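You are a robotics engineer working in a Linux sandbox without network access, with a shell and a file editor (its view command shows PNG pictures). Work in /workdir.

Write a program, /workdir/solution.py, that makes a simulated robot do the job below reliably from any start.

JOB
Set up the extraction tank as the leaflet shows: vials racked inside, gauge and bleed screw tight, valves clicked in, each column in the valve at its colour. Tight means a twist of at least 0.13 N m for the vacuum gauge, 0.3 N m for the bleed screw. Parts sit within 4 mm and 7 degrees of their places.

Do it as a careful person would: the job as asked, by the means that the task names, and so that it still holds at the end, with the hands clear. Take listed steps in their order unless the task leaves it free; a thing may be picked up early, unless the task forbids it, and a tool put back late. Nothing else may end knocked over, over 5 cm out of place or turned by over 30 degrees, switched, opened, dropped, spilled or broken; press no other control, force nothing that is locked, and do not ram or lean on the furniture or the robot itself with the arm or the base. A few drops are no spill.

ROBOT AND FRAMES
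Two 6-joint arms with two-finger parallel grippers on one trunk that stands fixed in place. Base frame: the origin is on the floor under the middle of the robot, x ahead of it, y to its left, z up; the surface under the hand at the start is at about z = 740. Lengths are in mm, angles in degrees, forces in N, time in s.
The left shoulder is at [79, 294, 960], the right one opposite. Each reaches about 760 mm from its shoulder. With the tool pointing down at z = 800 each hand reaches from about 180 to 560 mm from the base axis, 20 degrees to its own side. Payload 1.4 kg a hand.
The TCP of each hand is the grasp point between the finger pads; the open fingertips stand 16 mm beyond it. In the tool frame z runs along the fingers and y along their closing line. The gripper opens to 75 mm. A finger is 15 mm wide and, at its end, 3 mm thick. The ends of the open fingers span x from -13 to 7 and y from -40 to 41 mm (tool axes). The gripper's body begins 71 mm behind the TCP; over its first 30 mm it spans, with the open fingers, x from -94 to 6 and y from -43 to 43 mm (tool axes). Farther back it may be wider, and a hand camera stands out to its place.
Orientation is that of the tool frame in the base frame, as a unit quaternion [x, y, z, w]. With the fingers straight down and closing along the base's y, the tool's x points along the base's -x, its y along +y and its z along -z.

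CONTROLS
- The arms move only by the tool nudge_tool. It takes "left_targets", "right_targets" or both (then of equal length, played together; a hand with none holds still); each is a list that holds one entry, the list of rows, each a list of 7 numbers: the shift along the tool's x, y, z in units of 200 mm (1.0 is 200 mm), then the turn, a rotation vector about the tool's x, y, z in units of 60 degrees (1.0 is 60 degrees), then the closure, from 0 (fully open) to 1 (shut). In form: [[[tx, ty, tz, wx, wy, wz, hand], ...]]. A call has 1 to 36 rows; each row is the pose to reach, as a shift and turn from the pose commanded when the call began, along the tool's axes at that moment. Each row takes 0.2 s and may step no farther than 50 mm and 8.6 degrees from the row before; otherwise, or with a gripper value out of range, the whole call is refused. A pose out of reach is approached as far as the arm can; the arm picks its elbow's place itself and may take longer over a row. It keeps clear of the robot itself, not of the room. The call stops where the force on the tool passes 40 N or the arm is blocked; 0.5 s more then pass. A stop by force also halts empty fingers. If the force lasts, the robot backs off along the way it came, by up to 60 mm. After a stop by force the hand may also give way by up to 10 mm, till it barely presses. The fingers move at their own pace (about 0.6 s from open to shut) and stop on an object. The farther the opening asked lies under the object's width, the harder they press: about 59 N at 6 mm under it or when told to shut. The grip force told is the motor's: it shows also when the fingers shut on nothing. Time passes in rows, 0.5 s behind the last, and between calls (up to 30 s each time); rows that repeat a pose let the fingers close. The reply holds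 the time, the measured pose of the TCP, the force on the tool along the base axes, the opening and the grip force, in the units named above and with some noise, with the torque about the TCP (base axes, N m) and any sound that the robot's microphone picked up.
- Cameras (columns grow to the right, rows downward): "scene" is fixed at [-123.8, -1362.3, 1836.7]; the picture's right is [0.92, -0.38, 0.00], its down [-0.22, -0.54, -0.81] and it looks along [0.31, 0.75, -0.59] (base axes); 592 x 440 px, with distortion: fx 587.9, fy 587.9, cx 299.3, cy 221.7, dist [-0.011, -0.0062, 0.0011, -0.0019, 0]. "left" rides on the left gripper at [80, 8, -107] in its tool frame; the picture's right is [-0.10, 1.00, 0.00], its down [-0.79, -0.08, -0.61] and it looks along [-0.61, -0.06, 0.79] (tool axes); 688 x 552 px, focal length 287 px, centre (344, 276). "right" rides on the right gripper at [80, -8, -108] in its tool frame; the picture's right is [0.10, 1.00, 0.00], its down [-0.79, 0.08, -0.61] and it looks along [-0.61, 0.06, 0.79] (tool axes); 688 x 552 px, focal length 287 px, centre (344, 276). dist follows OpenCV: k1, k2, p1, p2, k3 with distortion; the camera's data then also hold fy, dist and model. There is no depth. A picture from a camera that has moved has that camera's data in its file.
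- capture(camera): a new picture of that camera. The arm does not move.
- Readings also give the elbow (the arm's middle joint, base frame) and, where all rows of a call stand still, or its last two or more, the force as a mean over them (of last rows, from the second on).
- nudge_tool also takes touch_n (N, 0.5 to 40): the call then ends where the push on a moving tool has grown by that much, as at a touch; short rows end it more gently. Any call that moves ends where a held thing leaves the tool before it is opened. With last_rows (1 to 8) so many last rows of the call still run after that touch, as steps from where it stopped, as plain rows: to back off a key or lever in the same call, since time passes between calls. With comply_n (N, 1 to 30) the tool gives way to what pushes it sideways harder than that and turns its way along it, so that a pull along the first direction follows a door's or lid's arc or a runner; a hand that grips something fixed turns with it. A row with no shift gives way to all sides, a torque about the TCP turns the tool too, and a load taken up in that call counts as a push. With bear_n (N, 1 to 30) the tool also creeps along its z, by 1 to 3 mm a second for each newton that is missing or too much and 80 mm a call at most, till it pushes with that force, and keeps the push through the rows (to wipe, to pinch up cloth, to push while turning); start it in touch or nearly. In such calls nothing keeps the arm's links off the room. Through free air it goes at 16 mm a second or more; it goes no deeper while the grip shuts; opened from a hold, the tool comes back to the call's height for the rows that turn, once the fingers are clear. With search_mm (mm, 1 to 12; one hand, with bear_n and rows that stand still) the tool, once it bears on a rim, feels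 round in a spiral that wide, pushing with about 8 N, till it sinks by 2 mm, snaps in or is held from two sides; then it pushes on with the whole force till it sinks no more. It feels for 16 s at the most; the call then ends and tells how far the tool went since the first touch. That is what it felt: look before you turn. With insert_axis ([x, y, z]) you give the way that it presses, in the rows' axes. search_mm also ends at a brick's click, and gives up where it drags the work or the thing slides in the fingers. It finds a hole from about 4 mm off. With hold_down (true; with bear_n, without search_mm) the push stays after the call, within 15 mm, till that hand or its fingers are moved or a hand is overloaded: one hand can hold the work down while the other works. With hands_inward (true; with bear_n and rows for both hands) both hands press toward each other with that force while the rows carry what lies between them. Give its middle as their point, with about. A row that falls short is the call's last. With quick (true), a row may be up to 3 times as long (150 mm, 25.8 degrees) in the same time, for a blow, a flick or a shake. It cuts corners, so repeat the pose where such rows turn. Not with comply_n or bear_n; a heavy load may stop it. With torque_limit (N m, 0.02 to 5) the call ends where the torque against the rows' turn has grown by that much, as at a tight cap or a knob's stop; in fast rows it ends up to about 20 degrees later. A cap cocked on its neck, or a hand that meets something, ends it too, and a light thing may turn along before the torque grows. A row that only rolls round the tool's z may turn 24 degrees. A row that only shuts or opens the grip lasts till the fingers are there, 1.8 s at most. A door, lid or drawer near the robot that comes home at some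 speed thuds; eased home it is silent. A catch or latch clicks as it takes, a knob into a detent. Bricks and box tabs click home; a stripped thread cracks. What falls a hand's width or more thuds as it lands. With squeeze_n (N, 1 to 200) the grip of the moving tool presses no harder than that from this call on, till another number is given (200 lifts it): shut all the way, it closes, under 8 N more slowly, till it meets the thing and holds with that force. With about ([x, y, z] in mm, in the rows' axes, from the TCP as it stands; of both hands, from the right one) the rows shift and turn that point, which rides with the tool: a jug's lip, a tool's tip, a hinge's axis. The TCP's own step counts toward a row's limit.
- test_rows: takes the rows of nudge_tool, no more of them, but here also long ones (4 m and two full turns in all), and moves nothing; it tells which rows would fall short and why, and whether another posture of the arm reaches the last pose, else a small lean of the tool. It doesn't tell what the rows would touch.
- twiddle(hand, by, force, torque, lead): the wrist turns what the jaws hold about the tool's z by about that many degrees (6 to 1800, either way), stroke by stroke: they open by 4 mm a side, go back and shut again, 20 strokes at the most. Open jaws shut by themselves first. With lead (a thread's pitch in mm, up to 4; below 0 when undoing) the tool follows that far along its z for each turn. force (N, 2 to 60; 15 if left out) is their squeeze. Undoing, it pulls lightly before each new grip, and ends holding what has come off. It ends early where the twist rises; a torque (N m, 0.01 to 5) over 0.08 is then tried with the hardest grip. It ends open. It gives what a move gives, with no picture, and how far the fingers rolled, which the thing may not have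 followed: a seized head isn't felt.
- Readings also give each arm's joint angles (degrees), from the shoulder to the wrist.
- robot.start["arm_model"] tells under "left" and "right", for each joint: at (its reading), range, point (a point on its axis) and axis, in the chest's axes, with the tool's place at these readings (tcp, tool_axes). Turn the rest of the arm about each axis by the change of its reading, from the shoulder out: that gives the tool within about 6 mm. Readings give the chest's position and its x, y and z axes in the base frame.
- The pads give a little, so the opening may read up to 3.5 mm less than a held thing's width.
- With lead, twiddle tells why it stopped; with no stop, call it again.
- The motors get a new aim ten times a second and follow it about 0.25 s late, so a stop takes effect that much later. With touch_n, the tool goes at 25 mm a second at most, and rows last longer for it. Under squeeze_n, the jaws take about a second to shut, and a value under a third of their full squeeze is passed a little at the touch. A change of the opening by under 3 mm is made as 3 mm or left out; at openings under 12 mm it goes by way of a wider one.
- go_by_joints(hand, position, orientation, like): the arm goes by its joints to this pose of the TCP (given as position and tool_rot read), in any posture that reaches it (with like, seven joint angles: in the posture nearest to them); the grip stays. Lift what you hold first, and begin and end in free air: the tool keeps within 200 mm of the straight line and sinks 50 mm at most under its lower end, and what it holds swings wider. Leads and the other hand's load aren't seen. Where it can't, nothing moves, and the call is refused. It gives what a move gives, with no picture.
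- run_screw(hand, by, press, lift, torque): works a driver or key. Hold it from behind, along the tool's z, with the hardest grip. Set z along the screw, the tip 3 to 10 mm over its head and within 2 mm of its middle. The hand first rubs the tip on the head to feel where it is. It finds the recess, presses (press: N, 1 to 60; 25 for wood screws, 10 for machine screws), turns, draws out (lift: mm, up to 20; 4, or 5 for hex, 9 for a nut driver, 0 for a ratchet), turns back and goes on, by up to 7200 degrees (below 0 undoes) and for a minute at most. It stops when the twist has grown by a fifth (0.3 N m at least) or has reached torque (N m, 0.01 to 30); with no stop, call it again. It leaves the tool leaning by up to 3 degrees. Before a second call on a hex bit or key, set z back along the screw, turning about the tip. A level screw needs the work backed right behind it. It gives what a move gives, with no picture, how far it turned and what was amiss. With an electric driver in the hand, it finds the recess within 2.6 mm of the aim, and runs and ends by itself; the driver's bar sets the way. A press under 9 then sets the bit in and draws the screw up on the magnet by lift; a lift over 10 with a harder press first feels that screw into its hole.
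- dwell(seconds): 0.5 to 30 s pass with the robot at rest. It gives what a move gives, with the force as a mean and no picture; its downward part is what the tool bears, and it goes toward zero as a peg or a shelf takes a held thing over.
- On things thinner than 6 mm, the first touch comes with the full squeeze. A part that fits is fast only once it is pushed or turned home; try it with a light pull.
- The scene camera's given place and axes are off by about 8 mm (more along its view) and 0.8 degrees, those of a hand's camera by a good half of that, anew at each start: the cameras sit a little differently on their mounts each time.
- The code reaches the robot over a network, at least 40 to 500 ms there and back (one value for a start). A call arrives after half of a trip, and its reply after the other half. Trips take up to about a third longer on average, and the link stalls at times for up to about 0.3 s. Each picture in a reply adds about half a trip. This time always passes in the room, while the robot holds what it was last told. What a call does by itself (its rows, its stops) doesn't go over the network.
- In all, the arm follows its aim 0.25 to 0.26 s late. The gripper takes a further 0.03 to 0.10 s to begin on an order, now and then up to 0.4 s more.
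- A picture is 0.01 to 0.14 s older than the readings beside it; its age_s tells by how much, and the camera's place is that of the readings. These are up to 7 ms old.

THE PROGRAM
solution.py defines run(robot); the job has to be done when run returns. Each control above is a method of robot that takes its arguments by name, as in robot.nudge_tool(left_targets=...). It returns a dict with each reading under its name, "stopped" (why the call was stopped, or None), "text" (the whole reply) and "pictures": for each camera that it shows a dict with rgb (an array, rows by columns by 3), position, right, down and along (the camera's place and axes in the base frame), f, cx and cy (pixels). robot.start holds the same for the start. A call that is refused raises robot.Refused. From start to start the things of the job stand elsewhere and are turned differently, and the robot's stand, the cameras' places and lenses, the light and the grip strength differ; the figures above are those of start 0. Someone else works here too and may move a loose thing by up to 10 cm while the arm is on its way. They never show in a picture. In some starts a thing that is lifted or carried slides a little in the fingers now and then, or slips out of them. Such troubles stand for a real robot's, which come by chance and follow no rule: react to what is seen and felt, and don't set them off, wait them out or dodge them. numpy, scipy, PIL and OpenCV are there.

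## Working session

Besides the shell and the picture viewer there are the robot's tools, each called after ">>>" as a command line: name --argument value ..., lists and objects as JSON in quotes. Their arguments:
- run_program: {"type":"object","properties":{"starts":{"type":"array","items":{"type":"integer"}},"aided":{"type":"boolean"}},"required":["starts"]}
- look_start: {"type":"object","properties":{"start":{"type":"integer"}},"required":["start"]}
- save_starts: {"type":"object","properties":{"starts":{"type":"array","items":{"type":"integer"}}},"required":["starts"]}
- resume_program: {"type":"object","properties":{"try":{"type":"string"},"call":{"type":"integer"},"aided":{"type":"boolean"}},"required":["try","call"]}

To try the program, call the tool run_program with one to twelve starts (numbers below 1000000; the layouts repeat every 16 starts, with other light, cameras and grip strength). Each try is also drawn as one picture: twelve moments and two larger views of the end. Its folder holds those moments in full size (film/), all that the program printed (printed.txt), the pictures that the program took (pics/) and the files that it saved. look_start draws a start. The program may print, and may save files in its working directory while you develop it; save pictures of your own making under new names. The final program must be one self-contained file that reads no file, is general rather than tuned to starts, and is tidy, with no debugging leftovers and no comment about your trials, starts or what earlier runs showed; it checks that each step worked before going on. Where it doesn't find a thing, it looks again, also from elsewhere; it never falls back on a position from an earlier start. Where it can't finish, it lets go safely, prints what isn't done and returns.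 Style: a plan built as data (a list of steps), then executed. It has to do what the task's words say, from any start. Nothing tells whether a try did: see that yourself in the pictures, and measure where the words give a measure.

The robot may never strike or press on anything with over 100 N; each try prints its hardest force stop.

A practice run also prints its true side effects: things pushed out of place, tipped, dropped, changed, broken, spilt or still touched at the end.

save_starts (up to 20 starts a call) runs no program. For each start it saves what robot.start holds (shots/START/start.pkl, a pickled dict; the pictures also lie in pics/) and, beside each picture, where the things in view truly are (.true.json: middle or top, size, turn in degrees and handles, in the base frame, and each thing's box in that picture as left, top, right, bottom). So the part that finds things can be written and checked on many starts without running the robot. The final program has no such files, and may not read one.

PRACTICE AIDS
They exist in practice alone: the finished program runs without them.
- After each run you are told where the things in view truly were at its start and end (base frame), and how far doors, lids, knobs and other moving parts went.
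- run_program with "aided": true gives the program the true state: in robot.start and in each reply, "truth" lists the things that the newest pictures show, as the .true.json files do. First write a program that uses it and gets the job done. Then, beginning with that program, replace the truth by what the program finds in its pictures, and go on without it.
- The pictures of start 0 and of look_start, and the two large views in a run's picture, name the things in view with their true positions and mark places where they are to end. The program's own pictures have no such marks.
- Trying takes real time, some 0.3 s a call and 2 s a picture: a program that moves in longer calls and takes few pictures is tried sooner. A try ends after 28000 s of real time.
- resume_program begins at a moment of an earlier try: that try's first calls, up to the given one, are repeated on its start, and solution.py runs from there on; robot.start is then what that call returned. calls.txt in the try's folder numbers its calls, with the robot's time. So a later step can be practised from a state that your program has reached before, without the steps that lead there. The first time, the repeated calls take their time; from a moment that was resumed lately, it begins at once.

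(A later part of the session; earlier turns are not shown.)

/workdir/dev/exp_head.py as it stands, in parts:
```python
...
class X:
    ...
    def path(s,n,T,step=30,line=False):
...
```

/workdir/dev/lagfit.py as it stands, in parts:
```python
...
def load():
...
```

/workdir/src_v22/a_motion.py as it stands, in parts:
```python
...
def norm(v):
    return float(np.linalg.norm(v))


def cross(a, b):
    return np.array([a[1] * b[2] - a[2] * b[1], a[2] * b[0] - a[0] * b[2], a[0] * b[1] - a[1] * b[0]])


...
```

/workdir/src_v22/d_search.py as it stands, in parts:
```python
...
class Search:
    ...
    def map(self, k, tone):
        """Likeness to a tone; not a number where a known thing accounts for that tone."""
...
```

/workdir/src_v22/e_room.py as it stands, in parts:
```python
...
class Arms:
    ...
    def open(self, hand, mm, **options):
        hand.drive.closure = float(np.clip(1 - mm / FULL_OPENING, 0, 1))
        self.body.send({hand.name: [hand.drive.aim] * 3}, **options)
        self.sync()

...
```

>>> run_program --starts '[144,153,154,146,159,147,149,150,151,145,155,158]'

```text
start 144: the program ran to its end; ended at 2172 s after 878 calls; force stops 0; side effects: none; picture: runs/024_start144/film.png
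truly, at the start (base frame, mm): vacuum tank middle [592.0, -125.0, 788.0], turned -94.0 degrees; vial rack middle [350.0, -142.0, 775.0], turned -93.0 degrees; tank lid middle [470.0, -125.0, 758.0], turned -93.0 degrees; collection vial middle [338.0, -340.0, 778.0], turned -90.0 degrees; extraction column middle [411.0, 189.0, 775.0], turned -176.0 degrees; collection vial middle [386.0, -340.0, 778.0], turned -90.0 degrees; extraction column middle [299.0, 201.0, 775.0], turned 143.0 degrees; collection vial middle [434.0, -340.0, 778.0], turned -90.0 degrees; extraction column middle [609.0, 93.0, 775.0], turned -32.0 degrees; collection vial middle [482.0, -339.0, 778.0], turned -90.0 degrees; extraction column middle [407.0, 228.0, 775.0], turned 77.0 degrees; collection vial middle [530.0, -339.0, 778.0], turned -90.0 degrees; extraction column middle [392.0, 139.0, 781.0], turned -89.0 degrees; vacuum gauge middle [487.0, -488.0, 756.0], turned -168.0 degrees; bleed screw middle [508.0, -401.0, 753.0], turned 106.0 degrees; flow valve middle [279.0, -4.0, 747.0], turned 172.0 degrees
truly, at the end (base frame, mm): vacuum tank middle [412.0, -101.0, 788.0], turned -90.0 degrees; vial rack middle [412.0, -100.0, 791.0], turned -90.0 degrees; tank lid middle [413.0, -100.0, 848.0], turned -90.0 degrees; collection vial middle [411.0, -168.0, 793.0], turned 0.0 degrees; extraction column middle [412.0, -32.0, 903.0], turned -99.0 degrees; collection vial middle [411.0, -134.0, 793.0], turned -75.0 degrees; extraction column middle [412.0, -66.0, 903.0], turned 82.0 degrees; extraction column middle [413.0, -100.0, 903.0], turned -63.0 degrees; extraction column middle [412.0, -134.0, 904.0], turned -73.0 degrees; extraction column middle [413.0, -168.0, 903.0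], turned -120.0 degrees; vacuum gauge middle [413.0, 12.0, 873.0], turned -32.0 degrees; bleed screw middle [412.0, -212.0, 870.0], turned 136.0 degrees; flow valve middle [413.0, -134.0, 863.0], turned -151.0 degrees; flow valve middle [413.0, -32.0, 862.0], turned 42.0 degrees; flow valve middle [413.0, -168.0, 862.0], turned 161.0 degrees; flow valve middle [413.0, -100.0, 862.0], turned -70.0 degrees
clock 2171 pics 179 cpu 163

start 153: the program ran to its end; ended at 1912 s after 973 calls; force stops 1, the hardest at 40 N; side effects: none; picture: runs/024_start153/film.png
truly, at the start (base frame, mm): vacuum tank middle [601.0, -31.0, 788.0], turned 87.0 degrees; vial rack middle [315.0, -55.0, 775.0], turned -96.0 degrees; tank lid middle [443.0, -41.0, 758.0], turned -85.0 degrees; collection vial middle [325.0, -222.0, 778.0], turned -91.0 degrees; extraction column middle [596.0, 247.0, 775.0], turned 106.0 degrees; collection vial middle [373.0, -223.0, 778.0], turned -91.0 degrees; extraction column middle [284.0, 337.0, 775.0], turned 13.0 degrees; collection vial middle [421.0, -224.0, 778.0], turned -91.0 degrees; extraction column middle [558.0, 303.0, 775.0], turned -159.0 degrees; collection vial middle [469.0, -225.0, 778.0], turned -91.0 degrees; extraction column middle [357.0, 298.0, 775.0], turned -167.0 degrees; collection vial middle [517.0, -226.0, 778.0], turned -91.0 degrees; extraction column middle [415.0, 242.0, 781.0], turned -90.0 degrees; vacuum gauge middle [433.0, -341.0, 756.0], turned 176.0 degrees; bleed screw middle [552.0, -345.0, 753.0], turned 66.0 degrees; flow valve middle [277.0, 165.0, 747.0], turned -99.0 degrees
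truly, at the end (base frame, mm): vacuum tank middle [411.0, -37.0, 788.0], turned 90.0 degrees; vial rack middle [410.0, -36.0, 791.0], turned -89.0 degrees; tank lid middle [412.0, -36.0, 848.0], turned -90.0 degrees; extraction column middle [412.0, 31.0, 903.0], turned 77.0 degrees; extraction column middle [411.0, -2.0, 903.0], turned 150.0 degrees; extraction column middle [412.0, -37.0, 903.0], turned 167.0 degrees; extraction column middle [412.0, -71.0, 903.0], turned 148.0 degrees; vacuum gauge middle [411.0, 76.0, 873.0], turned -49.0 degrees; flow valve middle [412.0, 32.0, 862.0], turned -178.0 degrees; flow valve middle [412.0, -2.0, 862.0], turned -104.0 degrees; flow valve middle [412.0, -36.0, 862.0], turned 165.0 degrees; flow valve middle [412.0, -70.0, 862.0], turned -75.0 degrees; flow valve middle [412.0, -104.0, 862.0], turned -164.0 degrees; filter funnel middle [346.0, 378.0, 772.0], turned -90.0 degrees; clamp ring middle [322.0, 470.0, 750.0], turned -90.0 degrees; hose coupling middle [322.0, -466.0, 746.0], turned -90.0 degrees
Trying again, since the rack has slipped out.
Trouble with the rack in the tank: no hand can bring the rack to its place.
clock 1912 pics 200 cpu 215

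start 154: the program ran to its end; ended at 2179 s after 908 calls; force stops 0; side effects: none; picture: runs/024_start154/film.png
truly, at the start (base frame, mm): vacuum tank middle [608.0, -79.0, 788.0], turned -91.0 degrees; vial rack middle [313.0, -115.0, 775.0], turned -89.0 degrees; tank lid middle [482.0, -98.0, 758.0], turned -93.0 degrees; collection vial middle [449.0, -367.0, 778.0], turned -80.0 degrees; extraction column middle [519.0, 228.0, 781.0], turned -84.0 degrees; collection vial middle [496.0, -358.0, 778.0], turned -80.0 degrees; extraction column middle [371.0, 273.0, 748.0], turned -168.0 degrees; collection vial middle [543.0, -350.0, 778.0], turned -80.0 degrees; extraction column middle [634.0, 204.0, 775.0], turned 139.0 degrees; collection vial middle [591.0, -341.0, 778.0], turned -80.0 degrees; extraction column middle [320.0, 75.0, 775.0], turned 64.0 degrees; collection vial middle [638.0, -333.0, 778.0], turned -80.0 degrees; extraction column middle [467.0, 285.0, 748.0], turned 4.0 degrees; vacuum gauge middle [321.0, -337.0, 756.0], turned -78.0 degrees; bleed screw middle [507.0, -446.0, 753.0], turned 167.0 degrees; flow valve middle [306.0, 218.0, 747.0], turned 152.0 degrees
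truly, at the end (base frame, mm): vacuum tank middle [407.0, -87.0, 788.0], turned -89.0 degrees; vial rack middle [407.0, -89.0, 791.0], turned -89.0 degrees; tank lid middle [407.0, -86.0, 848.0], turned -89.0 degrees; extraction column middle [408.0, -19.0, 903.0], turned -112.0 degrees; extraction column middle [407.0, -52.0, 903.0], turned 49.0 degrees; extraction column middle [407.0, -86.0, 903.0], turned 107.0 degrees; extraction column middle [408.0, -120.0, 903.0], turned 48.0 degrees; collection vial middle [407.0, -157.0, 793.0], turned 4.0 degrees; extraction column middle [409.0, -155.0, 903.0], turned 156.0 degrees; vacuum gauge middle [406.0, 26.0, 873.0], turned 1.0 degrees; bleed screw middle [409.0, -198.0, 870.0], turned -178.0 degrees; flow valve middle [407.0, -19.0, 862.0], turned 138.0 degrees; flow valve middle [407.0, -52.0, 862.0], turned -146.0 degrees; flow valve middle [407.0, -86.0, 862.0], turned -149.0 degrees; flow valve middle [408.0, -120.0, 862.0], turned -165.0 degrees; flow valve middle [408.0, -154.0, 862.0], turned -165.0 degrees
clock 2179 pics 180 cpu 185

start 146: the program ran to its end; ended at 1965 s after 993 calls; force stops 0; side effects: none; picture: runs/024_start146/film.png
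truly, at the start (base frame, mm): vacuum tank middle [488.0, -18.0, 788.0], turned -88.0 degrees; vial rack middle [250.0, -12.0, 775.0], turned -89.0 degrees; tank lid middle [344.0, -30.0, 758.0], turned -87.0 degrees; collection vial middle [231.0, -211.0, 778.0], turned -89.0 degrees; extraction column middle [511.0, 214.0, 775.0], turned 90.0 degrees; collection vial middle [279.0, -210.0, 778.0], turned -89.0 degrees; extraction column middle [234.0, 300.0, 775.0], turned 59.0 degrees; collection vial middle [327.0, -209.0, 778.0], turned -89.0 degrees; extraction column middle [401.0, 298.0, 775.0], turned 152.0 degrees; collection vial middle [375.0, -208.0, 778.0], turned -89.0 degrees; extraction column middle [273.0, 325.0, 775.0], turned 76.0 degrees; collection vial middle [423.0, -207.0, 778.0], turned -89.0 degrees; extraction column middle [353.0, 310.0, 775.0], turned 51.0 degrees; vacuum gauge middle [397.0, -374.0, 756.0], turned 82.0 degrees; bleed screw middle [372.0, -267.0, 753.0], turned -30.0 degrees; flow valve middle [212.0, 197.0, 747.0], turned 12.0 degrees
truly, at the end (base frame, mm): vacuum tank middle [415.0, -29.0, 788.0], turned -90.0 degrees; vial rack middle [414.0, -29.0, 791.0], turned -91.0 degrees; tank lid middle [415.0, -29.0, 848.0], turned -90.0 degrees; extraction column middle [416.0, 39.0, 904.0], turned -105.0 degrees; extraction column middle [415.0, 5.0, 904.0], turned 119.0 degrees; collection vial middle [414.0, -29.0, 793.0], turned -89.0 degrees; extraction column middle [415.0, -30.0, 903.0], turned -149.0 degrees; collection vial middle [414.0, -63.0, 793.0], turned -90.0 degrees; extraction column middle [415.0, -64.0, 903.0], turned -178.0 degrees; collection vial middle [414.0, -97.0, 793.0], turned -29.0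 degrees; extraction column middle [415.0, -97.0, 903.0], turned 20.0 degrees; vacuum gauge middle [415.0, 83.0, 873.0], turned -137.0 degrees; bleed screw middle [416.0, -141.0, 870.0], turned -17.0 degrees; flow valve middle [415.0, 5.0, 863.0], turned -135.0 degrees; flow valve middle [415.0, 39.0, 863.0], turned -167.0 degrees; flow valve middle [415.0, -29.0, 862.0], turned -152.0 degrees
Trying again, since there is no room for the hand at the rack.
Trying again, since the rack doesn't go into the tank.
clock 1965 pics 206 cpu 226

start 159: the program ran to its end; ended at 1774 s after 875 calls; force stops 1, the hardest at 40 N; side effects: none; picture: runs/024_start159/film.png
truly, at the start (base frame, mm): vacuum tank middle [617.0, -74.0, 788.0], turned -92.0 degrees; vial rack middle [357.0, -67.0, 775.0], turned -90.0 degrees; tank lid middle [494.0, -91.0, 758.0], turned 96.0 degrees; collection vial middle [362.0, -283.0, 778.0], turned -84.0 degrees; extraction column middle [622.0, 235.0, 775.0], turned -155.0 degrees; collection vial middle [409.0, -278.0, 778.0], turned -84.0 degrees; extraction column middle [356.0, 255.0, 775.0], turned -30.0 degrees; collection vial middle [457.0, -273.0, 778.0], turned -84.0 degrees; extraction column middle [530.0, 145.0, 760.0], turned -21.0 degrees; collection vial middle [505.0, -268.0, 778.0], turned -84.0 degrees; extraction column middle [541.0, 248.0, 775.0], turned -79.0 degrees; collection vial middle [553.0, -263.0, 778.0], turned -84.0 degrees; extraction column middle [465.0, 192.0, 781.0], turned -90.0 degrees; vacuum gauge middle [354.0, -352.0, 756.0], turned -74.0 degrees; bleed screw middle [461.0, -398.0, 753.0], turned -82.0 degrees; flow valve middle [385.0, 153.0, 747.0], turned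 147.0 degrees
truly, at the end (base frame, mm): vacuum tank middle [429.0, -79.0, 788.0], turned -90.0 degrees; vial rack middle [429.0, -78.0, 791.0], turned -90.0 degrees; tank lid middle [429.0, -79.0, 848.0], turned 90.0 degrees; collection vial middle [429.0, -146.0, 793.0], turned -10.0 degrees; extraction column middle [429.0, -147.0, 903.0], turned 165.0 degrees; collection vial middle [429.0, -111.0, 793.0], turned -72.0 degrees; extraction column middle [428.0, -112.0, 903.0], turned -149.0 degrees; extraction column middle [428.0, -79.0, 903.0], turned -101.0 degrees; extraction column middle [430.0, -45.0, 903.0], turned 166.0 degrees; extraction column middle [429.0, -11.0, 903.0], turned 75.0 degrees; vacuum gauge middle [428.0, -191.0, 873.0], turned -59.0 degrees; bleed screw middle [430.0, 33.0, 870.0], turned -8.0 degrees; flow valve middle [429.0, -79.0, 862.0], turned 166.0 degrees; flow valve middle [428.0, -113.0, 862.0], turned 165.0 degrees; flow valve middle [429.0, -11.0, 862.0], turned -106.0 degrees; flow valve middle [429.0, -45.0, 862.0], turned -136.0 degrees
clock 1774 pics 174 cpu 178

start 147: the program ran to its end; ended at 2116 s after 903 calls; force stops 1, the hardest at 40 N; side effects: none; picture: runs/024_start147/film.png
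truly, at the start (base frame, mm): vacuum tank middle [468.0, -21.0, 788.0], turned -96.0 degrees; vial rack middle [195.0, 7.0, 775.0], turned 85.0 degrees; tank lid middle [329.0, -40.0, 758.0], turned -95.0 degrees; collection vial middle [219.0, -212.0, 778.0], turned -90.0 degrees; extraction column middle [367.0, 216.0, 775.0], turned 127.0 degrees; collection vial middle [267.0, -212.0, 778.0], turned -90.0 degrees; extraction column middle [203.0, 214.0, 775.0], turned -82.0 degrees; collection vial middle [315.0, -212.0, 778.0], turned -90.0 degrees; extraction column middle [513.0, 242.0, 775.0], turned -102.0 degrees; collection vial middle [363.0, -212.0, 778.0], turned -90.0 degrees; extraction column middle [263.0, 258.0, 781.0], turned -91.0 degrees; collection vial middle [411.0, -212.0, 778.0], turned -90.0 degrees; extraction column middle [308.0, 322.0, 775.0], turned 23.0 degrees; vacuum gauge middle [330.0, -280.0, 756.0], turned 176.0 degrees; bleed screw middle [499.0, -201.0, 753.0], turned -47.0 degrees; flow valve middle [219.0, 170.0, 762.0], turned -90.0 degrees
truly, at the end (base frame, mm): vacuum tank middle [404.0, -20.0, 788.0], turned -90.0 degrees; vial rack middle [406.0, -21.0, 791.0], turned 90.0 degrees; tank lid middle [405.0, -21.0, 848.0], turned -90.0 degrees; extraction column middle [404.0, 46.0, 903.0], turned -144.0 degrees; extraction column middle [404.0, 12.0, 903.0], turned -9.0 degrees; extraction column middle [405.0, -21.0, 903.0], turned -133.0 degrees; extraction column middle [405.0, -55.0, 903.0], turned 149.0 degrees; extraction column middle [405.0, -88.0, 903.0], turned -112.0 degrees; vacuum gauge middle [404.0, 91.0, 873.0], turned -49.0 degrees; bleed screw middle [405.0, -133.0, 870.0], turned -29.0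 degrees; flow valve middle [404.0, 47.0, 862.0], turned -180.0 degrees; flow valve middle [405.0, -21.0, 862.0], turned -135.0 degrees; flow valve middle [405.0, -55.0, 862.0], turned 166.0 degrees; flow valve middle [404.0, 13.0, 862.0], turned -90.0 degrees; flow valve middle [405.0, -89.0, 862.0], turned 164.0 degrees; filter funnel middle [246.0, 378.0, 772.0], turned -90.0 degrees
Trying again, since the fingers don't get round the valve.
Trying again, since the fingers don't get round the valve.
clock 2116 pics 181 cpu 246

start 149: the program ran to its end; ended at 2059 s after 979 calls; force stops 1, the hardest at 40 N; side effects: none; picture: runs/024_start149/film.png
truly, at the start (base frame, mm): vacuum tank middle [655.0, -172.0, 788.0], turned -91.0 degrees; vial rack middle [358.0, -193.0, 775.0], turned -87.0 degrees; tank lid middle [487.0, -180.0, 758.0], turned -94.0 degrees; collection vial middle [344.0, -358.0, 778.0], turned -101.0 degrees; extraction column middle [493.0, 150.0, 775.0], turned 148.0 degrees; collection vial middle [391.0, -367.0, 778.0], turned -101.0 degrees; extraction column middle [379.0, 85.0, 781.0], turned -91.0 degrees; collection vial middle [439.0, -377.0, 778.0], turned -101.0 degrees; extraction column middle [553.0, 133.0, 775.0], turned 76.0 degrees; collection vial middle [486.0, -386.0, 778.0], turned -101.0 degrees; extraction column middle [423.0, 164.0, 775.0], turned 9.0 degrees; collection vial middle [533.0, -395.0, 778.0], turned -101.0 degrees; extraction column middle [475.0, 82.0, 781.0], turned -91.0 degrees; vacuum gauge middle [467.0, -568.0, 756.0], turned -80.0 degrees; bleed screw middle [608.0, -506.0, 753.0], turned -117.0 degrees; flow valve middle [324.0, 54.0, 747.0], turned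 7.0 degrees
truly, at the end (base frame, mm): vacuum tank middle [428.0, -189.0, 788.0], turned -90.0 degrees; vial rack middle [430.0, -188.0, 791.0], turned -90.0 degrees; tank lid middle [429.0, -189.0, 848.0], turned -90.0 degrees; extraction column middle [430.0, -123.0, 903.0], turned 90.0 degrees; collection vial middle [431.0, -154.0, 793.0], turned -91.0 degrees; extraction column middle [428.0, -154.0, 903.0], turned 74.0 degrees; collection vial middle [430.0, -189.0, 793.0], turned -87.0 degrees; extraction column middle [428.0, -188.0, 903.0], turned 31.0 degrees; collection vial middle [430.0, -222.0, 793.0], turned -74.0 degrees; extraction column middle [428.0, -223.0, 903.0], turned -110.0 degrees; collection vial middle [429.0, -257.0, 793.0], turned -90.0 degrees; extraction column middle [429.0, -257.0, 903.0], turned -137.0 degrees; vacuum gauge middle [429.0, -77.0, 873.0], turned 60.0 degrees; bleed screw middle [428.0, -301.0, 870.0], turned -103.0 degrees; flow valve middle [429.0, -121.0, 862.0], turned -150.0 degrees; flow valve middle [429.0, -155.0, 862.0], turned -165.0 degrees
clock 2059 pics 203 cpu 188

start 150: the program ran to its end; ended at 1946 s after 872 calls; force stops 1, the hardest at 40 N; side effects: none; picture: runs/024_start150/film.png
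truly, at the start (base frame, mm): vacuum tank middle [587.0, -130.0, 788.0], turned -96.0 degrees; vial rack middle [329.0, -152.0, 775.0], turned -86.0 degrees; tank lid middle [433.0, -144.0, 758.0], turned -95.0 degrees; collection vial middle [319.0, -312.0, 778.0], turned -90.0 degrees; extraction column middle [563.0, 183.0, 775.0], turned 27.0 degrees; collection vial middle [367.0, -312.0, 778.0], turned -90.0 degrees; extraction column middle [319.0, 142.0, 781.0], turned -90.0 degrees; collection vial middle [415.0, -312.0, 778.0], turned -90.0 degrees; extraction column middle [588.0, 234.0, 775.0], turned 41.0 degrees; collection vial middle [463.0, -312.0, 778.0], turned -90.0 degrees; extraction column middle [352.0, 192.0, 748.0], turned 18.0 degrees; collection vial middle [511.0, -312.0, 778.0], turned -90.0 degrees; extraction column middle [415.0, 142.0, 781.0], turned -90.0 degrees; vacuum gauge middle [470.0, -481.0, 756.0], turned -48.0 degrees; bleed screw middle [482.0, -401.0, 753.0], turned 59.0 degrees; flow valve middle [300.0, 24.0, 747.0], turned 85.0 degrees
truly, at the end (base frame, mm): vacuum tank middle [416.0, -142.0, 788.0], turned -90.0 degrees; vial rack middle [418.0, -141.0, 791.0], turned -90.0 degrees; tank lid middle [416.0, -142.0, 848.0], turned -90.0 degrees; extraction column middle [417.0, -76.0, 903.0], turned -19.0 degrees; extraction column middle [417.0, -107.0, 903.0], turned 75.0 degrees; collection vial middle [418.0, -141.0, 793.0], turned -75.0 degrees; extraction column middle [417.0, -142.0, 903.0], turned -65.0 degrees; collection vial middle [418.0, -175.0, 793.0], turned -75.0 degrees; extraction column middle [417.0, -176.0, 903.0], turned 146.0 degrees; collection vial middle [418.0, -209.0, 793.0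], turned -90.0 degrees; extraction column middle [417.0, -209.0, 903.0], turned -135.0 degrees; vacuum gauge middle [416.0, -30.0, 873.0], turned 95.0 degrees; bleed screw middle [417.0, -254.0, 870.0], turned 89.0 degrees; flow valve middle [416.0, -108.0, 862.0], turned -59.0 degrees; flow valve middle [417.0, -176.0, 862.0], turned -164.0 degrees; flow valve middle [416.0, -74.0, 862.0], turned 77.0 degrees
clock 1946 pics 172 cpu 192

start 151: the program ran to its end; ended at 2093 s after 985 calls; force stops 0; side effects: none; picture: runs/024_start151/film.png
truly, at the start (base frame, mm): vacuum tank middle [622.0, -61.0, 788.0], turned -91.0 degrees; vial rack middle [375.0, -116.0, 775.0], turned -88.0 degrees; tank lid middle [489.0, -85.0, 758.0], turned -100.0 degrees; collection vial middle [450.0, -263.0, 778.0], turned -92.0 degrees; extraction column middle [513.0, 192.0, 781.0], turned -90.0 degrees; collection vial middle [497.0, -264.0, 778.0], turned -92.0 degrees; extraction column middle [337.0, 252.0, 775.0], turned -48.0 degrees; collection vial middle [545.0, -266.0, 778.0], turned -92.0 degrees; extraction column middle [616.0, 288.0, 775.0], turned 72.0 degrees; collection vial middle [593.0, -267.0, 778.0], turned -92.0 degrees; extraction column middle [411.0, 275.0, 775.0], turned -56.0 degrees; collection vial middle [641.0, -268.0, 778.0], turned -92.0 degrees; extraction column middle [573.0, 256.0, 775.0], turned 139.0 degrees; vacuum gauge middle [466.0, -421.0, 756.0], turned -117.0 degrees; bleed screw middle [610.0, -325.0, 753.0], turned -122.0 degrees; flow valve middle [317.0, 160.0, 747.0], turned 16.0 degrees
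truly, at the end (base frame, mm): vacuum tank middle [427.0, -60.0, 788.0], turned -90.0 degrees; vial rack middle [425.0, -60.0, 791.0], turned -90.0 degrees; tank lid middle [427.0, -59.0, 848.0], turned -90.0 degrees; extraction column middle [428.0, 9.0, 903.0], turned 88.0 degrees; extraction column middle [427.0, -25.0, 903.0], turned 41.0 degrees; extraction column middle [429.0, -60.0, 903.0], turned 27.0 degrees; extraction column middle [427.0, -93.0, 903.0], turned -102.0 degrees; collection vial middle [425.0, -128.0, 793.0], turned -91.0 degrees; extraction column middle [427.0, -127.0, 903.0], turned 79.0 degrees; vacuum gauge middle [427.0, 53.0, 873.0], turned 18.0 degrees; bleed screw middle [427.0, -171.0, 870.0], turned -106.0 degrees; flow valve middle [427.0, -25.0, 862.0], turned -152.0 degrees; flow valve middle [427.0, -59.0, 862.0], turned -150.0 degrees; flow valve middle [427.0, -93.0, 862.0], turned -166.0 degrees; flow valve middle [427.0, 9.0, 862.0], turned -135.0 degrees; flow valve middle [427.0, -127.0, 862.0], turned -165.0 degrees
Trying again, since the valve doesn't go into the lid.
clock 2092 pics 200 cpu 201

start 145: the program ran to its end; ended at 1823 s after 899 calls; force stops 0; side effects: none; picture: runs/024_start145/film.png
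truly, at the start (base frame, mm): vacuum tank middle [617.0, -206.0, 788.0], turned -91.0 degrees; vial rack middle [351.0, -259.0, 775.0], turned -91.0 degrees; tank lid middle [473.0, -241.0, 758.0], turned -91.0 degrees; collection vial middle [456.0, -425.0, 778.0], turned -89.0 degrees; extraction column middle [521.0, 105.0, 775.0], turned -29.0 degrees; collection vial middle [504.0, -424.0, 778.0], turned -89.0 degrees; extraction column middle [331.0, 112.0, 775.0], turned 133.0 degrees; collection vial middle [552.0, -423.0, 778.0], turned -89.0 degrees; extraction column middle [690.0, -13.0, 775.0], turned -163.0 degrees; collection vial middle [600.0, -422.0, 778.0], turned -89.0 degrees; extraction column middle [417.0, 42.0, 781.0], turned -90.0 degrees; collection vial middle [648.0, -421.0, 778.0], turned -89.0 degrees; extraction column middle [562.0, 112.0, 775.0], turned 23.0 degrees; vacuum gauge middle [397.0, -492.0, 756.0], turned -100.0 degrees; bleed screw middle [475.0, -519.0, 753.0], turned 163.0 degrees; flow valve middle [344.0, 1.0, 747.0], turned -170.0 degrees
truly, at the end (base frame, mm): vacuum tank middle [426.0, -240.0, 788.0], turned -89.0 degrees; vial rack middle [428.0, -242.0, 791.0], turned -89.0 degrees; tank lid middle [427.0, -241.0, 848.0], turned -89.0 degrees; collection vial middle [430.0, -310.0, 793.0], turned -147.0 degrees; extraction column middle [426.0, -173.0, 903.0], turned -104.0 degrees; collection vial middle [429.0, -276.0, 793.0], turned -75.0 degrees; extraction column middle [428.0, -207.0, 903.0], turned 43.0 degrees; collection vial middle [428.0, -242.0, 793.0], turned -75.0 degrees; extraction column middle [427.0, -241.0, 903.0], turned 170.0 degrees; collection vial middle [428.0, -208.0,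 793.0], turned -61.0 degrees; extraction column middle [427.0, -275.0, 903.0], turned 74.0 degrees; collection vial middle [427.0, -174.0, 793.0], turned -80.0 degrees; extraction column middle [429.0, -308.0, 903.0], turned -23.0 degrees; vacuum gauge middle [425.0, -129.0, 873.0], turned -52.0 degrees; bleed screw middle [429.0, -353.0, 870.0], turned 164.0 degrees; flow valve middle [427.0, -241.0, 862.0], turned -180.0 degrees
clock 1823 pics 175 cpu 161

start 155: the program ran to its end; ended at 2137 s after 927 calls; force stops 0; side effects: none; picture: runs/024_start155/film.png
truly, at the start (base frame, mm): vacuum tank middle [627.0, -111.0, 788.0], turned -88.0 degrees; vial rack middle [351.0, -109.0, 775.0], turned -88.0 degrees; tank lid middle [479.0, -124.0, 758.0], turned -95.0 degrees; collection vial middle [392.0, -307.0, 778.0], turned -87.0 degrees; extraction column middle [639.0, 190.0, 775.0], turned 35.0 degrees; collection vial middle [440.0, -305.0, 778.0], turned -87.0 degrees; extraction column middle [348.0, 190.0, 775.0], turned -159.0 degrees; collection vial middle [488.0, -302.0, 778.0], turned -87.0 degrees; extraction column middle [689.0, 149.0, 775.0], turned 116.0 degrees; collection vial middle [536.0, -299.0, 778.0], turned -87.0 degrees; extraction column middle [394.0, 180.0, 775.0], turned 133.0 degrees; collection vial middle [584.0, -297.0, 778.0], turned -87.0 degrees; extraction column middle [480.0, 198.0, 775.0], turned 117.0 degrees; vacuum gauge middle [449.0, -432.0, 756.0], turned -62.0 degrees; bleed screw middle [556.0, -398.0, 753.0], turned -118.0 degrees; flow valve middle [343.0, 41.0, 747.0], turned -14.0 degrees
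truly, at the end (base frame, mm): vacuum tank middle [421.0, -111.0, 788.0], turned -90.0 degrees; vial rack middle [419.0, -113.0, 791.0], turned -90.0 degrees; tank lid middle [420.0, -111.0, 848.0], turned -90.0 degrees; collection vial middle [418.0, -181.0, 793.0], turned -13.0 degrees; extraction column middle [421.0, -43.0, 903.0], turned -12.0 degrees; collection vial middle [418.0, -147.0, 793.0], turned -74.0 degrees; extraction column middle [420.0, -77.0, 903.0], turned 138.0 degrees; extraction column middle [421.0, -111.0, 903.0], turned 87.0 degrees; extraction column middle [421.0, -145.0, 903.0], turned 14.0 degrees; extraction column middle [421.0, -180.0, 903.0], turned -16.0 degrees; vacuum gauge middle [420.0, 1.0, 873.0], turned 75.0 degrees; bleed screw middle [421.0, -223.0, 870.0], turned 125.0 degrees; flow valve middle [420.0, -77.0, 862.0], turned -149.0 degrees; flow valve middle [420.0, -145.0, 862.0], turned -150.0 degrees; flow valve middle [420.0, -43.0, 862.0], turned -135.0 degrees; flow valve middle [420.0, -111.0, 862.0], turned 150.0 degrees
Trying again, since the screw has slipped out.
Trying again, since the screw has slipped out.
clock 2137 pics 184 cpu 174

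start 158: the program ran to its end; ended at 2027 s after 879 calls; force stops 1, the hardest at 40 N; side effects: none; picture: runs/024_start158/film.png
truly, at the start (base frame, mm): vacuum tank middle [650.0, -167.0, 788.0], turned -95.0 degrees; vial rack middle [396.0, -181.0, 775.0], turned -95.0 degrees; tank lid middle [492.0, -170.0, 758.0], turned -90.0 degrees; collection vial middle [343.0, -364.0, 778.0], turned -91.0 degrees; extraction column middle [525.0, 116.0, 775.0], turned -67.0 degrees; collection vial middle [391.0, -365.0, 778.0], turned -91.0 degrees; extraction column middle [369.0, 171.0, 775.0], turned 118.0 degrees; collection vial middle [439.0, -366.0, 778.0], turned -91.0 degrees; extraction column middle [597.0, 144.0, 775.0], turned -114.0 degrees; collection vial middle [487.0, -368.0, 778.0], turned -91.0 degrees; extraction column middle [473.0, 162.0, 775.0], turned 57.0 degrees; collection vial middle [535.0, -369.0, 778.0], turned -91.0 degrees; extraction column middle [465.0, 92.0, 781.0], turned -90.0 degrees; vacuum gauge middle [416.0, -476.0, 756.0], turned 10.0 degrees; bleed screw middle [502.0, -452.0, 753.0], turned -169.0 degrees; flow valve middle [345.0, 39.0, 747.0], turned 85.0 degrees
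truly, at the end (base frame, mm): vacuum tank middle [429.0, -178.0, 788.0], turned -90.0 degrees; vial rack middle [429.0, -179.0, 791.0], turned -90.0 degrees; tank lid middle [430.0, -177.0, 848.0], turned -90.0 degrees; collection vial middle [429.0, -111.0, 793.0], turned -2.0 degrees; extraction column middle [429.0, -109.0, 903.0], turned -97.0 degrees; collection vial middle [429.0, -146.0, 793.0], turned -1.0 degrees; extraction column middle [430.0, -142.0, 903.0], turned 27.0 degrees; collection vial middle [429.0, -179.0, 793.0], turned -77.0 degrees; extraction column middle [430.0, -178.0, 903.0], turned -159.0 degrees; collection vial middle [429.0, -213.0, 793.0], turned -77.0 degrees; extraction column middle [431.0, -212.0, 903.0], turned -33.0 degrees; collection vial middle [429.0, -247.0, 793.0], turned -78.0 degrees; extraction column middle [430.0, -245.0, 903.0], turned -135.0 degrees; vacuum gauge middle [429.0, -65.0, 873.0], turned 130.0 degrees; bleed screw middle [430.0, -289.0, 870.0], turned -150.0 degrees; flow valve middle [429.0, -143.0, 862.0], turned 165.0 degrees
clock 2027 pics 173 cpu 168
```

```bash
cd /workdir; for r in runs/024_*; do echo "== $r"; grep "PRINT\|NOT \|REFUSED\|RELOC\|MOVED\|leant\|COMB\|CAME\|SLID\|PHANTOM\|BUG\|thud\|crack\|force on the tool\|blocked" $r/log.txt | cut -c1-175; done
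```

```text
== runs/024_start144
  63   176   SLID tank 1 [ 3.3 51.9  0. ]
  70   195   SLID tank 3 [ 3.7 56.7  0. ]
  70   195   RELOCATED tank [ 594.2 -129.2  787.9] -> [593.4 -76.1 787.9] axis [0. 0. 1.]  None
 816  2016  NOT PUT yellow [ 3.1  1.  -2.5] lean 5.5
== runs/024_start145
 255   478   NOT ENTERED [ 4.9  0.4 40.4] lean 1.0 
 538  1089   RELOCATED screw [ 420.9 -358.8  872.6] -> [ 422.  -359.5  868.4] axis [-0. -0.  1.]  lid
 803  1638   NOT ENTERED [ 5.9 -8.7  8.4] lean 2.3 
 865  1760   NOT ENTERED [-1.3  2.2  4.5] lean 2.5 
 875  1774   NOT ENTERED [ 3.2 -6.9 11.1] lean 2.3 
== runs/024_start146
  93   204   NOT ENTERED [-1.3 -1.2 79.7] lean 0.8 
 108   235   RELOCATED tank [414.7 -18.3 787.5] -> [477.8 -59.6 787.7] axis [0. 0. 1.]  None
 108   235 PRINT Trying again, since there is no room for the hand at the rack.
 134   280   NOT ENTERED [ 1.3 -6.  81.2] lean 2.9 
 141   287   NOT ENTERED [ 0.1 -3.1 85.2] lean 1.3 
 154   308   NOT ENTERED [-1.8 -0.3 81.4] lean 1.5 
 164   319   NOT ENTERED [ 0.2  1.6 78.7] lean 0.8 
 171   326   NOT ENTERED [-2.  -6.7 83.9] lean 1.2 
 182   346   NOT ENTERED [-2.8  1.8 79. ] lean 0.3 
 190   355   NOT ENTERED [ 0.3  2.5 81.9] lean 1.4 
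 192   356 PRINT Trying again, since the rack doesn't go into the tank.
 211   382   SLID tank 1 [-1.5 34.4 -0. ]
 217   395   SLID tank 3 [-1.4 33.9 -0. ]
 217   395   RELOCATED tank [478.7 -60.2 787.9] -> [476.8 -25.8 787.9] axis [-0.  0.  1.]  None
 898  1760  NOT PUT blue [ 0.  -0.6  4.7] lean 1.9
 905  1775   RELOCATED blue [403.2 -63.6 908.4] -> [403.4 -63.4 903.6] axis [-0. -0.  1.]  lid
 986  1948   RELOCATED green [402.8 -25.6 903.9] -> [404.9 -26.5 900.6] axis [ 0. -0.  1.]  lid
== runs/024_start147
 521  1211      <nudge_tool> stopped in row 2 (left hand): the force on the tool passed its limit at 40 N (the readings are from after the stop); the commanded pose is now the
 561  1297 PRINT Trying again, since the fingers don't get round the valve.
 593  1405 PRINT Trying again, since the fingers don't get round the valve.
 853  2010   NOT ENTERED [-0.6 -1.9  7.8] lean 0.5 
== runs/024_start149
 286   515   RELOCATED gauge [ 473.3 -567.   756.2] -> [ 441.2 -631.7  758. ] axis [-0.3 -0.7  0.6]  None
 286   515   MOVED gauge
 286   515  NOT PUT gauge [  16.6 -544.6 -107. ] lean 54.6
 646  1350  NOT PUT valve [-1.2  1.6  5.4] lean 2.1
 667  1405   NOT ENTERED [ 0.2  0.9 12. ] lean 0.6 
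 733  1524      <nudge_tool> stopped in row 3 (right hand): the force on the tool passed its limit at 40 N (the readings are from after the stop); the commanded pose is now th
 766  1600   NOT ENTERED [ 1.2  0.4 13.2] lean 1.0 
 781  1627   NOT ENTERED [ 1.1 -1.2 14.6] lean 2.0 
 803  1675   NOT ENTERED [ 0.4  2.  14.3] lean 2.2 
 826  1712  NOT PUT valve [-0.8 -1.6  6.2] lean 0.8
== runs/024_start150
 546  1184      <nudge_tool> stopped in row 3 (right hand): the force on the tool passed its limit at 40 N (the readings are from after the stop); the commanded pose is now th
 766  1691   RELOCATED blue [303.1 -76.5 749.6] -> [313.2 -89.4 747.5] axis [-0.1  1.   0. ]  None
 766  1691   MOVED blue
 766  1691  NOT PUT blue [ -89.2   51.1 -122.2] lean 89.0
== runs/024_start151
 570  1246   NOT ENTERED [-0.  -0.1 10.1] lean 1.3 
 580  1259   NOT ENTERED [ 3.9 -1.9 11.1] lean 1.5 
 592  1283   NOT ENTERED [-0.7 -0.9 11.8] lean 2.6 
 600  1293   NOT ENTERED [-0.5 -1.2 12.5] lean 2.2 
 609  1305   NOT ENTERED [ 6.4 -4.  10.9] lean 2.2 
 622  1331   NOT ENTERED [ 0.2 -2.2 14.6] lean 1.4 
 632  1344   NOT ENTERED [ 2.5  0.5 15.7] lean 1.0 
 635  1345 PRINT Trying again, since the valve doesn't go into the lid.
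 658  1401   RELOCATED valve [ 364.7 -269.5  756.1] -> [ 349.8 -271.9  746.6] axis [-1.  0.  0.]  None
 734  1562      <nudge_tool> stopped in row 4 (right hand): the arm was blocked; the commanded pose is now the measured one stopped in row 4 (right hand): the arm was blocked;
 909  1933   NOT ENTERED [ 9.6 -9.4 10.8] lean 2.5 
== runs/024_start153
  81   172 PRINT Trying again, since the rack has slipped out.
  97   204   RELOCATED rack [293.6 -51.  810.2] -> [288.8 -57.1 774.4] axis [0. 0. 1.]  None
 144   281 PRINT Trouble with the rack in the tank: no hand can bring the rack to its place.
 305   541   NOT ENTERED [-0.4  0.6 25. ] lean 0.5 
 690  1356      <nudge_tool> stopped in row 2 (left hand): the force on the tool passed its limit at 40 N (the readings are from after the stop); the commanded pose is now the
 771  1519   RELOCATED valve [283.6 -57.2 747.2] -> [296.4 -56.  746.6] axis [0. 1. 0.]  None
== runs/024_start154
  29    92   SLID rack 1 [  0.3 -53.2   0. ]
  35   108   SLID rack 3 [  0.3 -50.9   0. ]
  35   108   RELOCATED rack [ 310.1 -117.1  774.2] -> [ 313.  -168.4  774.4] axis [0. 0. 1.]  None
  35   108   MOVED rack
  35   108  NOT PUT rack [ 20.9 -51.4  -0.2] lean 0.2
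  92   226   SLID tank 1 [  0.1 -34.    0. ]
 870  2081   RELOCATED yellow [406.  -55.3 908.1] -> [406.9 -54.9 903.4] axis [ 0. -0.  1.]  lid
== runs/024_start155
 390   824 PRINT Trying again, since the screw has slipped out.
 406   857   RELOCATED screw [ 515.7 -300.7  872.2] -> [ 465.1 -407.8  753. ] axis [ 0. -0. -1.]  None
 429   904 PRINT Trying again, since the screw has slipped out.
 445   939   RELOCATED screw [ 361.9 -322.   842.5] -> [ 309.6 -290.7  752.9] axis [ 0.  0. -1.]  None
 645  1475      <nudge_tool> stopped in row 5 (right hand): the arm was blocked; the commanded pose is now the measured one stopped in row 5 (right hand): the arm was blocked;
== runs/024_start158
 682  1561      <nudge_tool> stopped in row 3 (right hand): the force on the tool passed its limit at 40 N (the readings are from after the stop); the commanded pose is now th
 701  1612   RELOCATED valve [511.4 -13.5 746.1] -> [425.2  -2.7 745.4] axis [-1.  -0.1  0. ]  None
 701  1612   MOVED valve
 701  1612  NOT PUT valve [-103.7  103.2   -2.1] lean 85.6
 832  1926   NOT ENTERED [8.1 3.5 8.6] lean 2.0 
== runs/024_start159
 564  1134   RELOCATED green [535.6 142.7 757. ] -> [564.6 159.4 747. ] axis [ 0.9 -0.4  0. ]  None
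 649  1302   RELOCATED valve [349.6  71.6 747.2] -> [351.4  68.1 746.3] axis [-1.  -0.3  0. ]  None
 684  1376      <nudge_tool> stopped in row 3 (right hand): the force on the tool passed its limit at 40 N (the readings are from after the stop); the commanded pose is now th
 813  1634   RELOCATED green [432.7 -79.3 907.4] -> [433.1 -80.4 903.4] axis [ 0. -0.  1.]  lid
```

View /workdir/runs/024_start153/film.png

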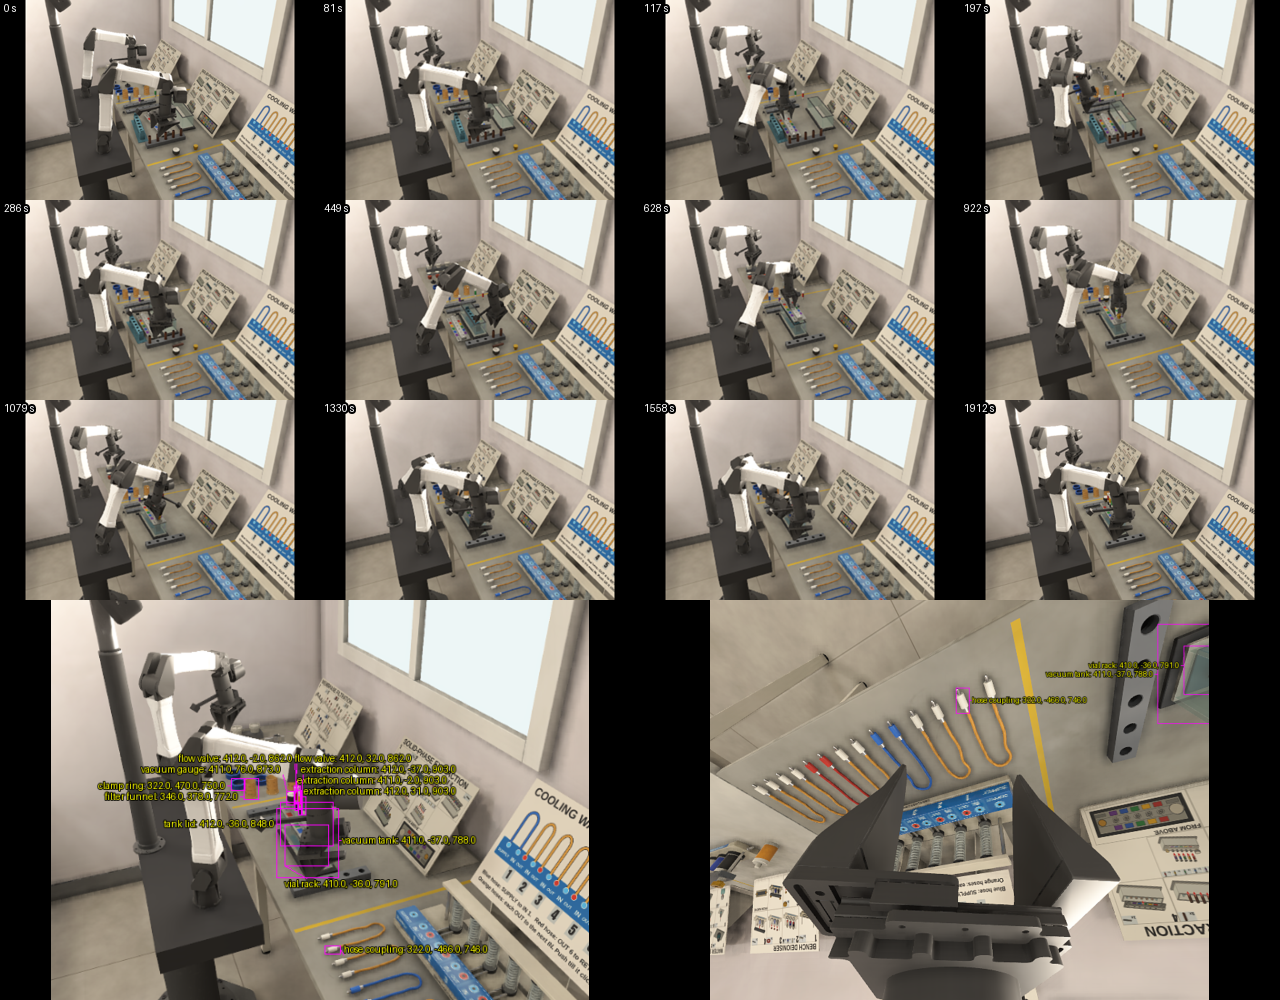

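```bash
cd /workdir; cat dev/pcrop.py; cat > dev/endsheet.py <<'EOF'
"""last hand pictures of runs, cropped round the lid: args run:x,y ..."""
import sys,glob,json,os,cv2,numpy as np
out=[]
for a in sys.argv[1:]:
    run,xy=a.split(':'); P=np.array([*map(float,xy.split(',')),865])
    fs=sorted((f for f in glob.glob(f'/workdir/runs/{run}/pics/*.png') if 'scene' not in f),key=lambda f:int(os.path.basename(f).split('_')[0]))[-4:]
    best=None
    for f in fs:
        c=json.load(open(f[:-4]+'.json')); im=cv2.imread(f); R=np.array([c['right'],c['down'],c['along']]); C=np.array(c['position']); f_=c.get('f',c.get('fx'))
        K=np.array([[f_,0,c['cx']],[0,f_,c['cy']],[0,0,1]])
        z=(P-C)/np.linalg.norm(P-C); x=np.array([0,-1.,0]); x-=z*(x@z); x/=np.linalg.norm(x); V=np.array([x,np.cross(z,x),z]); F=1.35*np.linalg.norm(P-C)
        H=K@R@V.T@np.linalg.inv([[F,0,210],[0,F,130],[0,0,1]])
        w=cv2.warpPerspective(im,H,(420,260),flags=cv2.WARP_INVERSE_MAP|cv2.INTER_CUBIC)
        s=(w.max(2)>75).mean()+.35*z[0]-.3*abs(z[1])
        if best is None or s>best[0]: best=s,w
    w=best[1]; cv2.putText(w,run,(3,14),0,.5,(0,255,255),1); out.append(w)
while len(out)%3: out.append(out[0]*0)
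cv2.imwrite('/workdir/v/a.png',np.vstack([np.hstack(out[i:i+3]) for i in range(0,len(out),3)]))
EOF
python dev/endsheet.py 024_start{144:412,-100 153:412,-36} 2>/dev/null; python dev/endsheet.py 024_start144:412,-100 024_start153:412,-36 024_start154:407,-86 024_start146:415,-29 024_start159:429,-79 024_start147:405,-21 024_start149:429,-189 024_start150:416,-142 024_start151:427,-59 024_start145:427,-241 024_start155:420,-111 024_start158:430,-177
```

```text
"""pcrop.py run x,y,z first last [radius] [every]: crops round a point in the pictures of any run, by the nominal camera"""
import sys,glob,json,cv2,numpy as np
run=sys.argv[1]; P=np.array(eval(sys.argv[2]),float); a,b=map(int,sys.argv[3:5]); r=int(sys.argv[5]) if len(sys.argv)>5 else 45
caps=[l.split() for l in open(f'/workdir/runs/{run}/calls.txt') if 'capture' in l]
files=[f for f in sorted(glob.glob(f'/workdir/runs/{run}/pics/*.json'),key=lambda f:int(f.split('/')[-1].split('_')[0])) if '/000_' not in f and '.true' not in f]
ims=[]
for f,c in zip(files,caps):
    if not a<=int(c[0])<=b: continue
    p=json.load(open(f)); d=P-np.array(p['position']); l=np.array([d@p['right'],d@p['down'],d@p['along']])
    if l[2]<30: continue
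    px=np.array([p['cx'],p['cy']])+p['f']*l[:2]/l[2]
    if not(15<px[0]<673 and 15<px[1]<400): continue
    im=cv2.imread(f[:-4]+'png'); x,y=int(np.clip(px[0],r,688-r)),int(np.clip(px[1],r,552-r))
    im=np.ascontiguousarray(cv2.resize(im[y-r:y+r,x-r:x+r],(150,150),interpolation=cv2.INTER_CUBIC)[::-1,::-1]); cv2.putText(im,'%s %ds %s'%(c[0],float(c[1]),f.split('/')[-1][:5]),(2,12),0,.42,(0,255,255),1); ims.append(im)
print(len(files),len(caps),len(ims))
if len(ims)>48: ims=[ims[int(k)] for k in np.linspace(0,len(ims)-1,48)]
ims+=[ims[0]*0]*(-len(ims)%8)
cv2.imwrite('/workdir/v/a.png',np.vstack([np.hstack(ims[k:k+8]) for k in range(0,len(ims),8)]))
```

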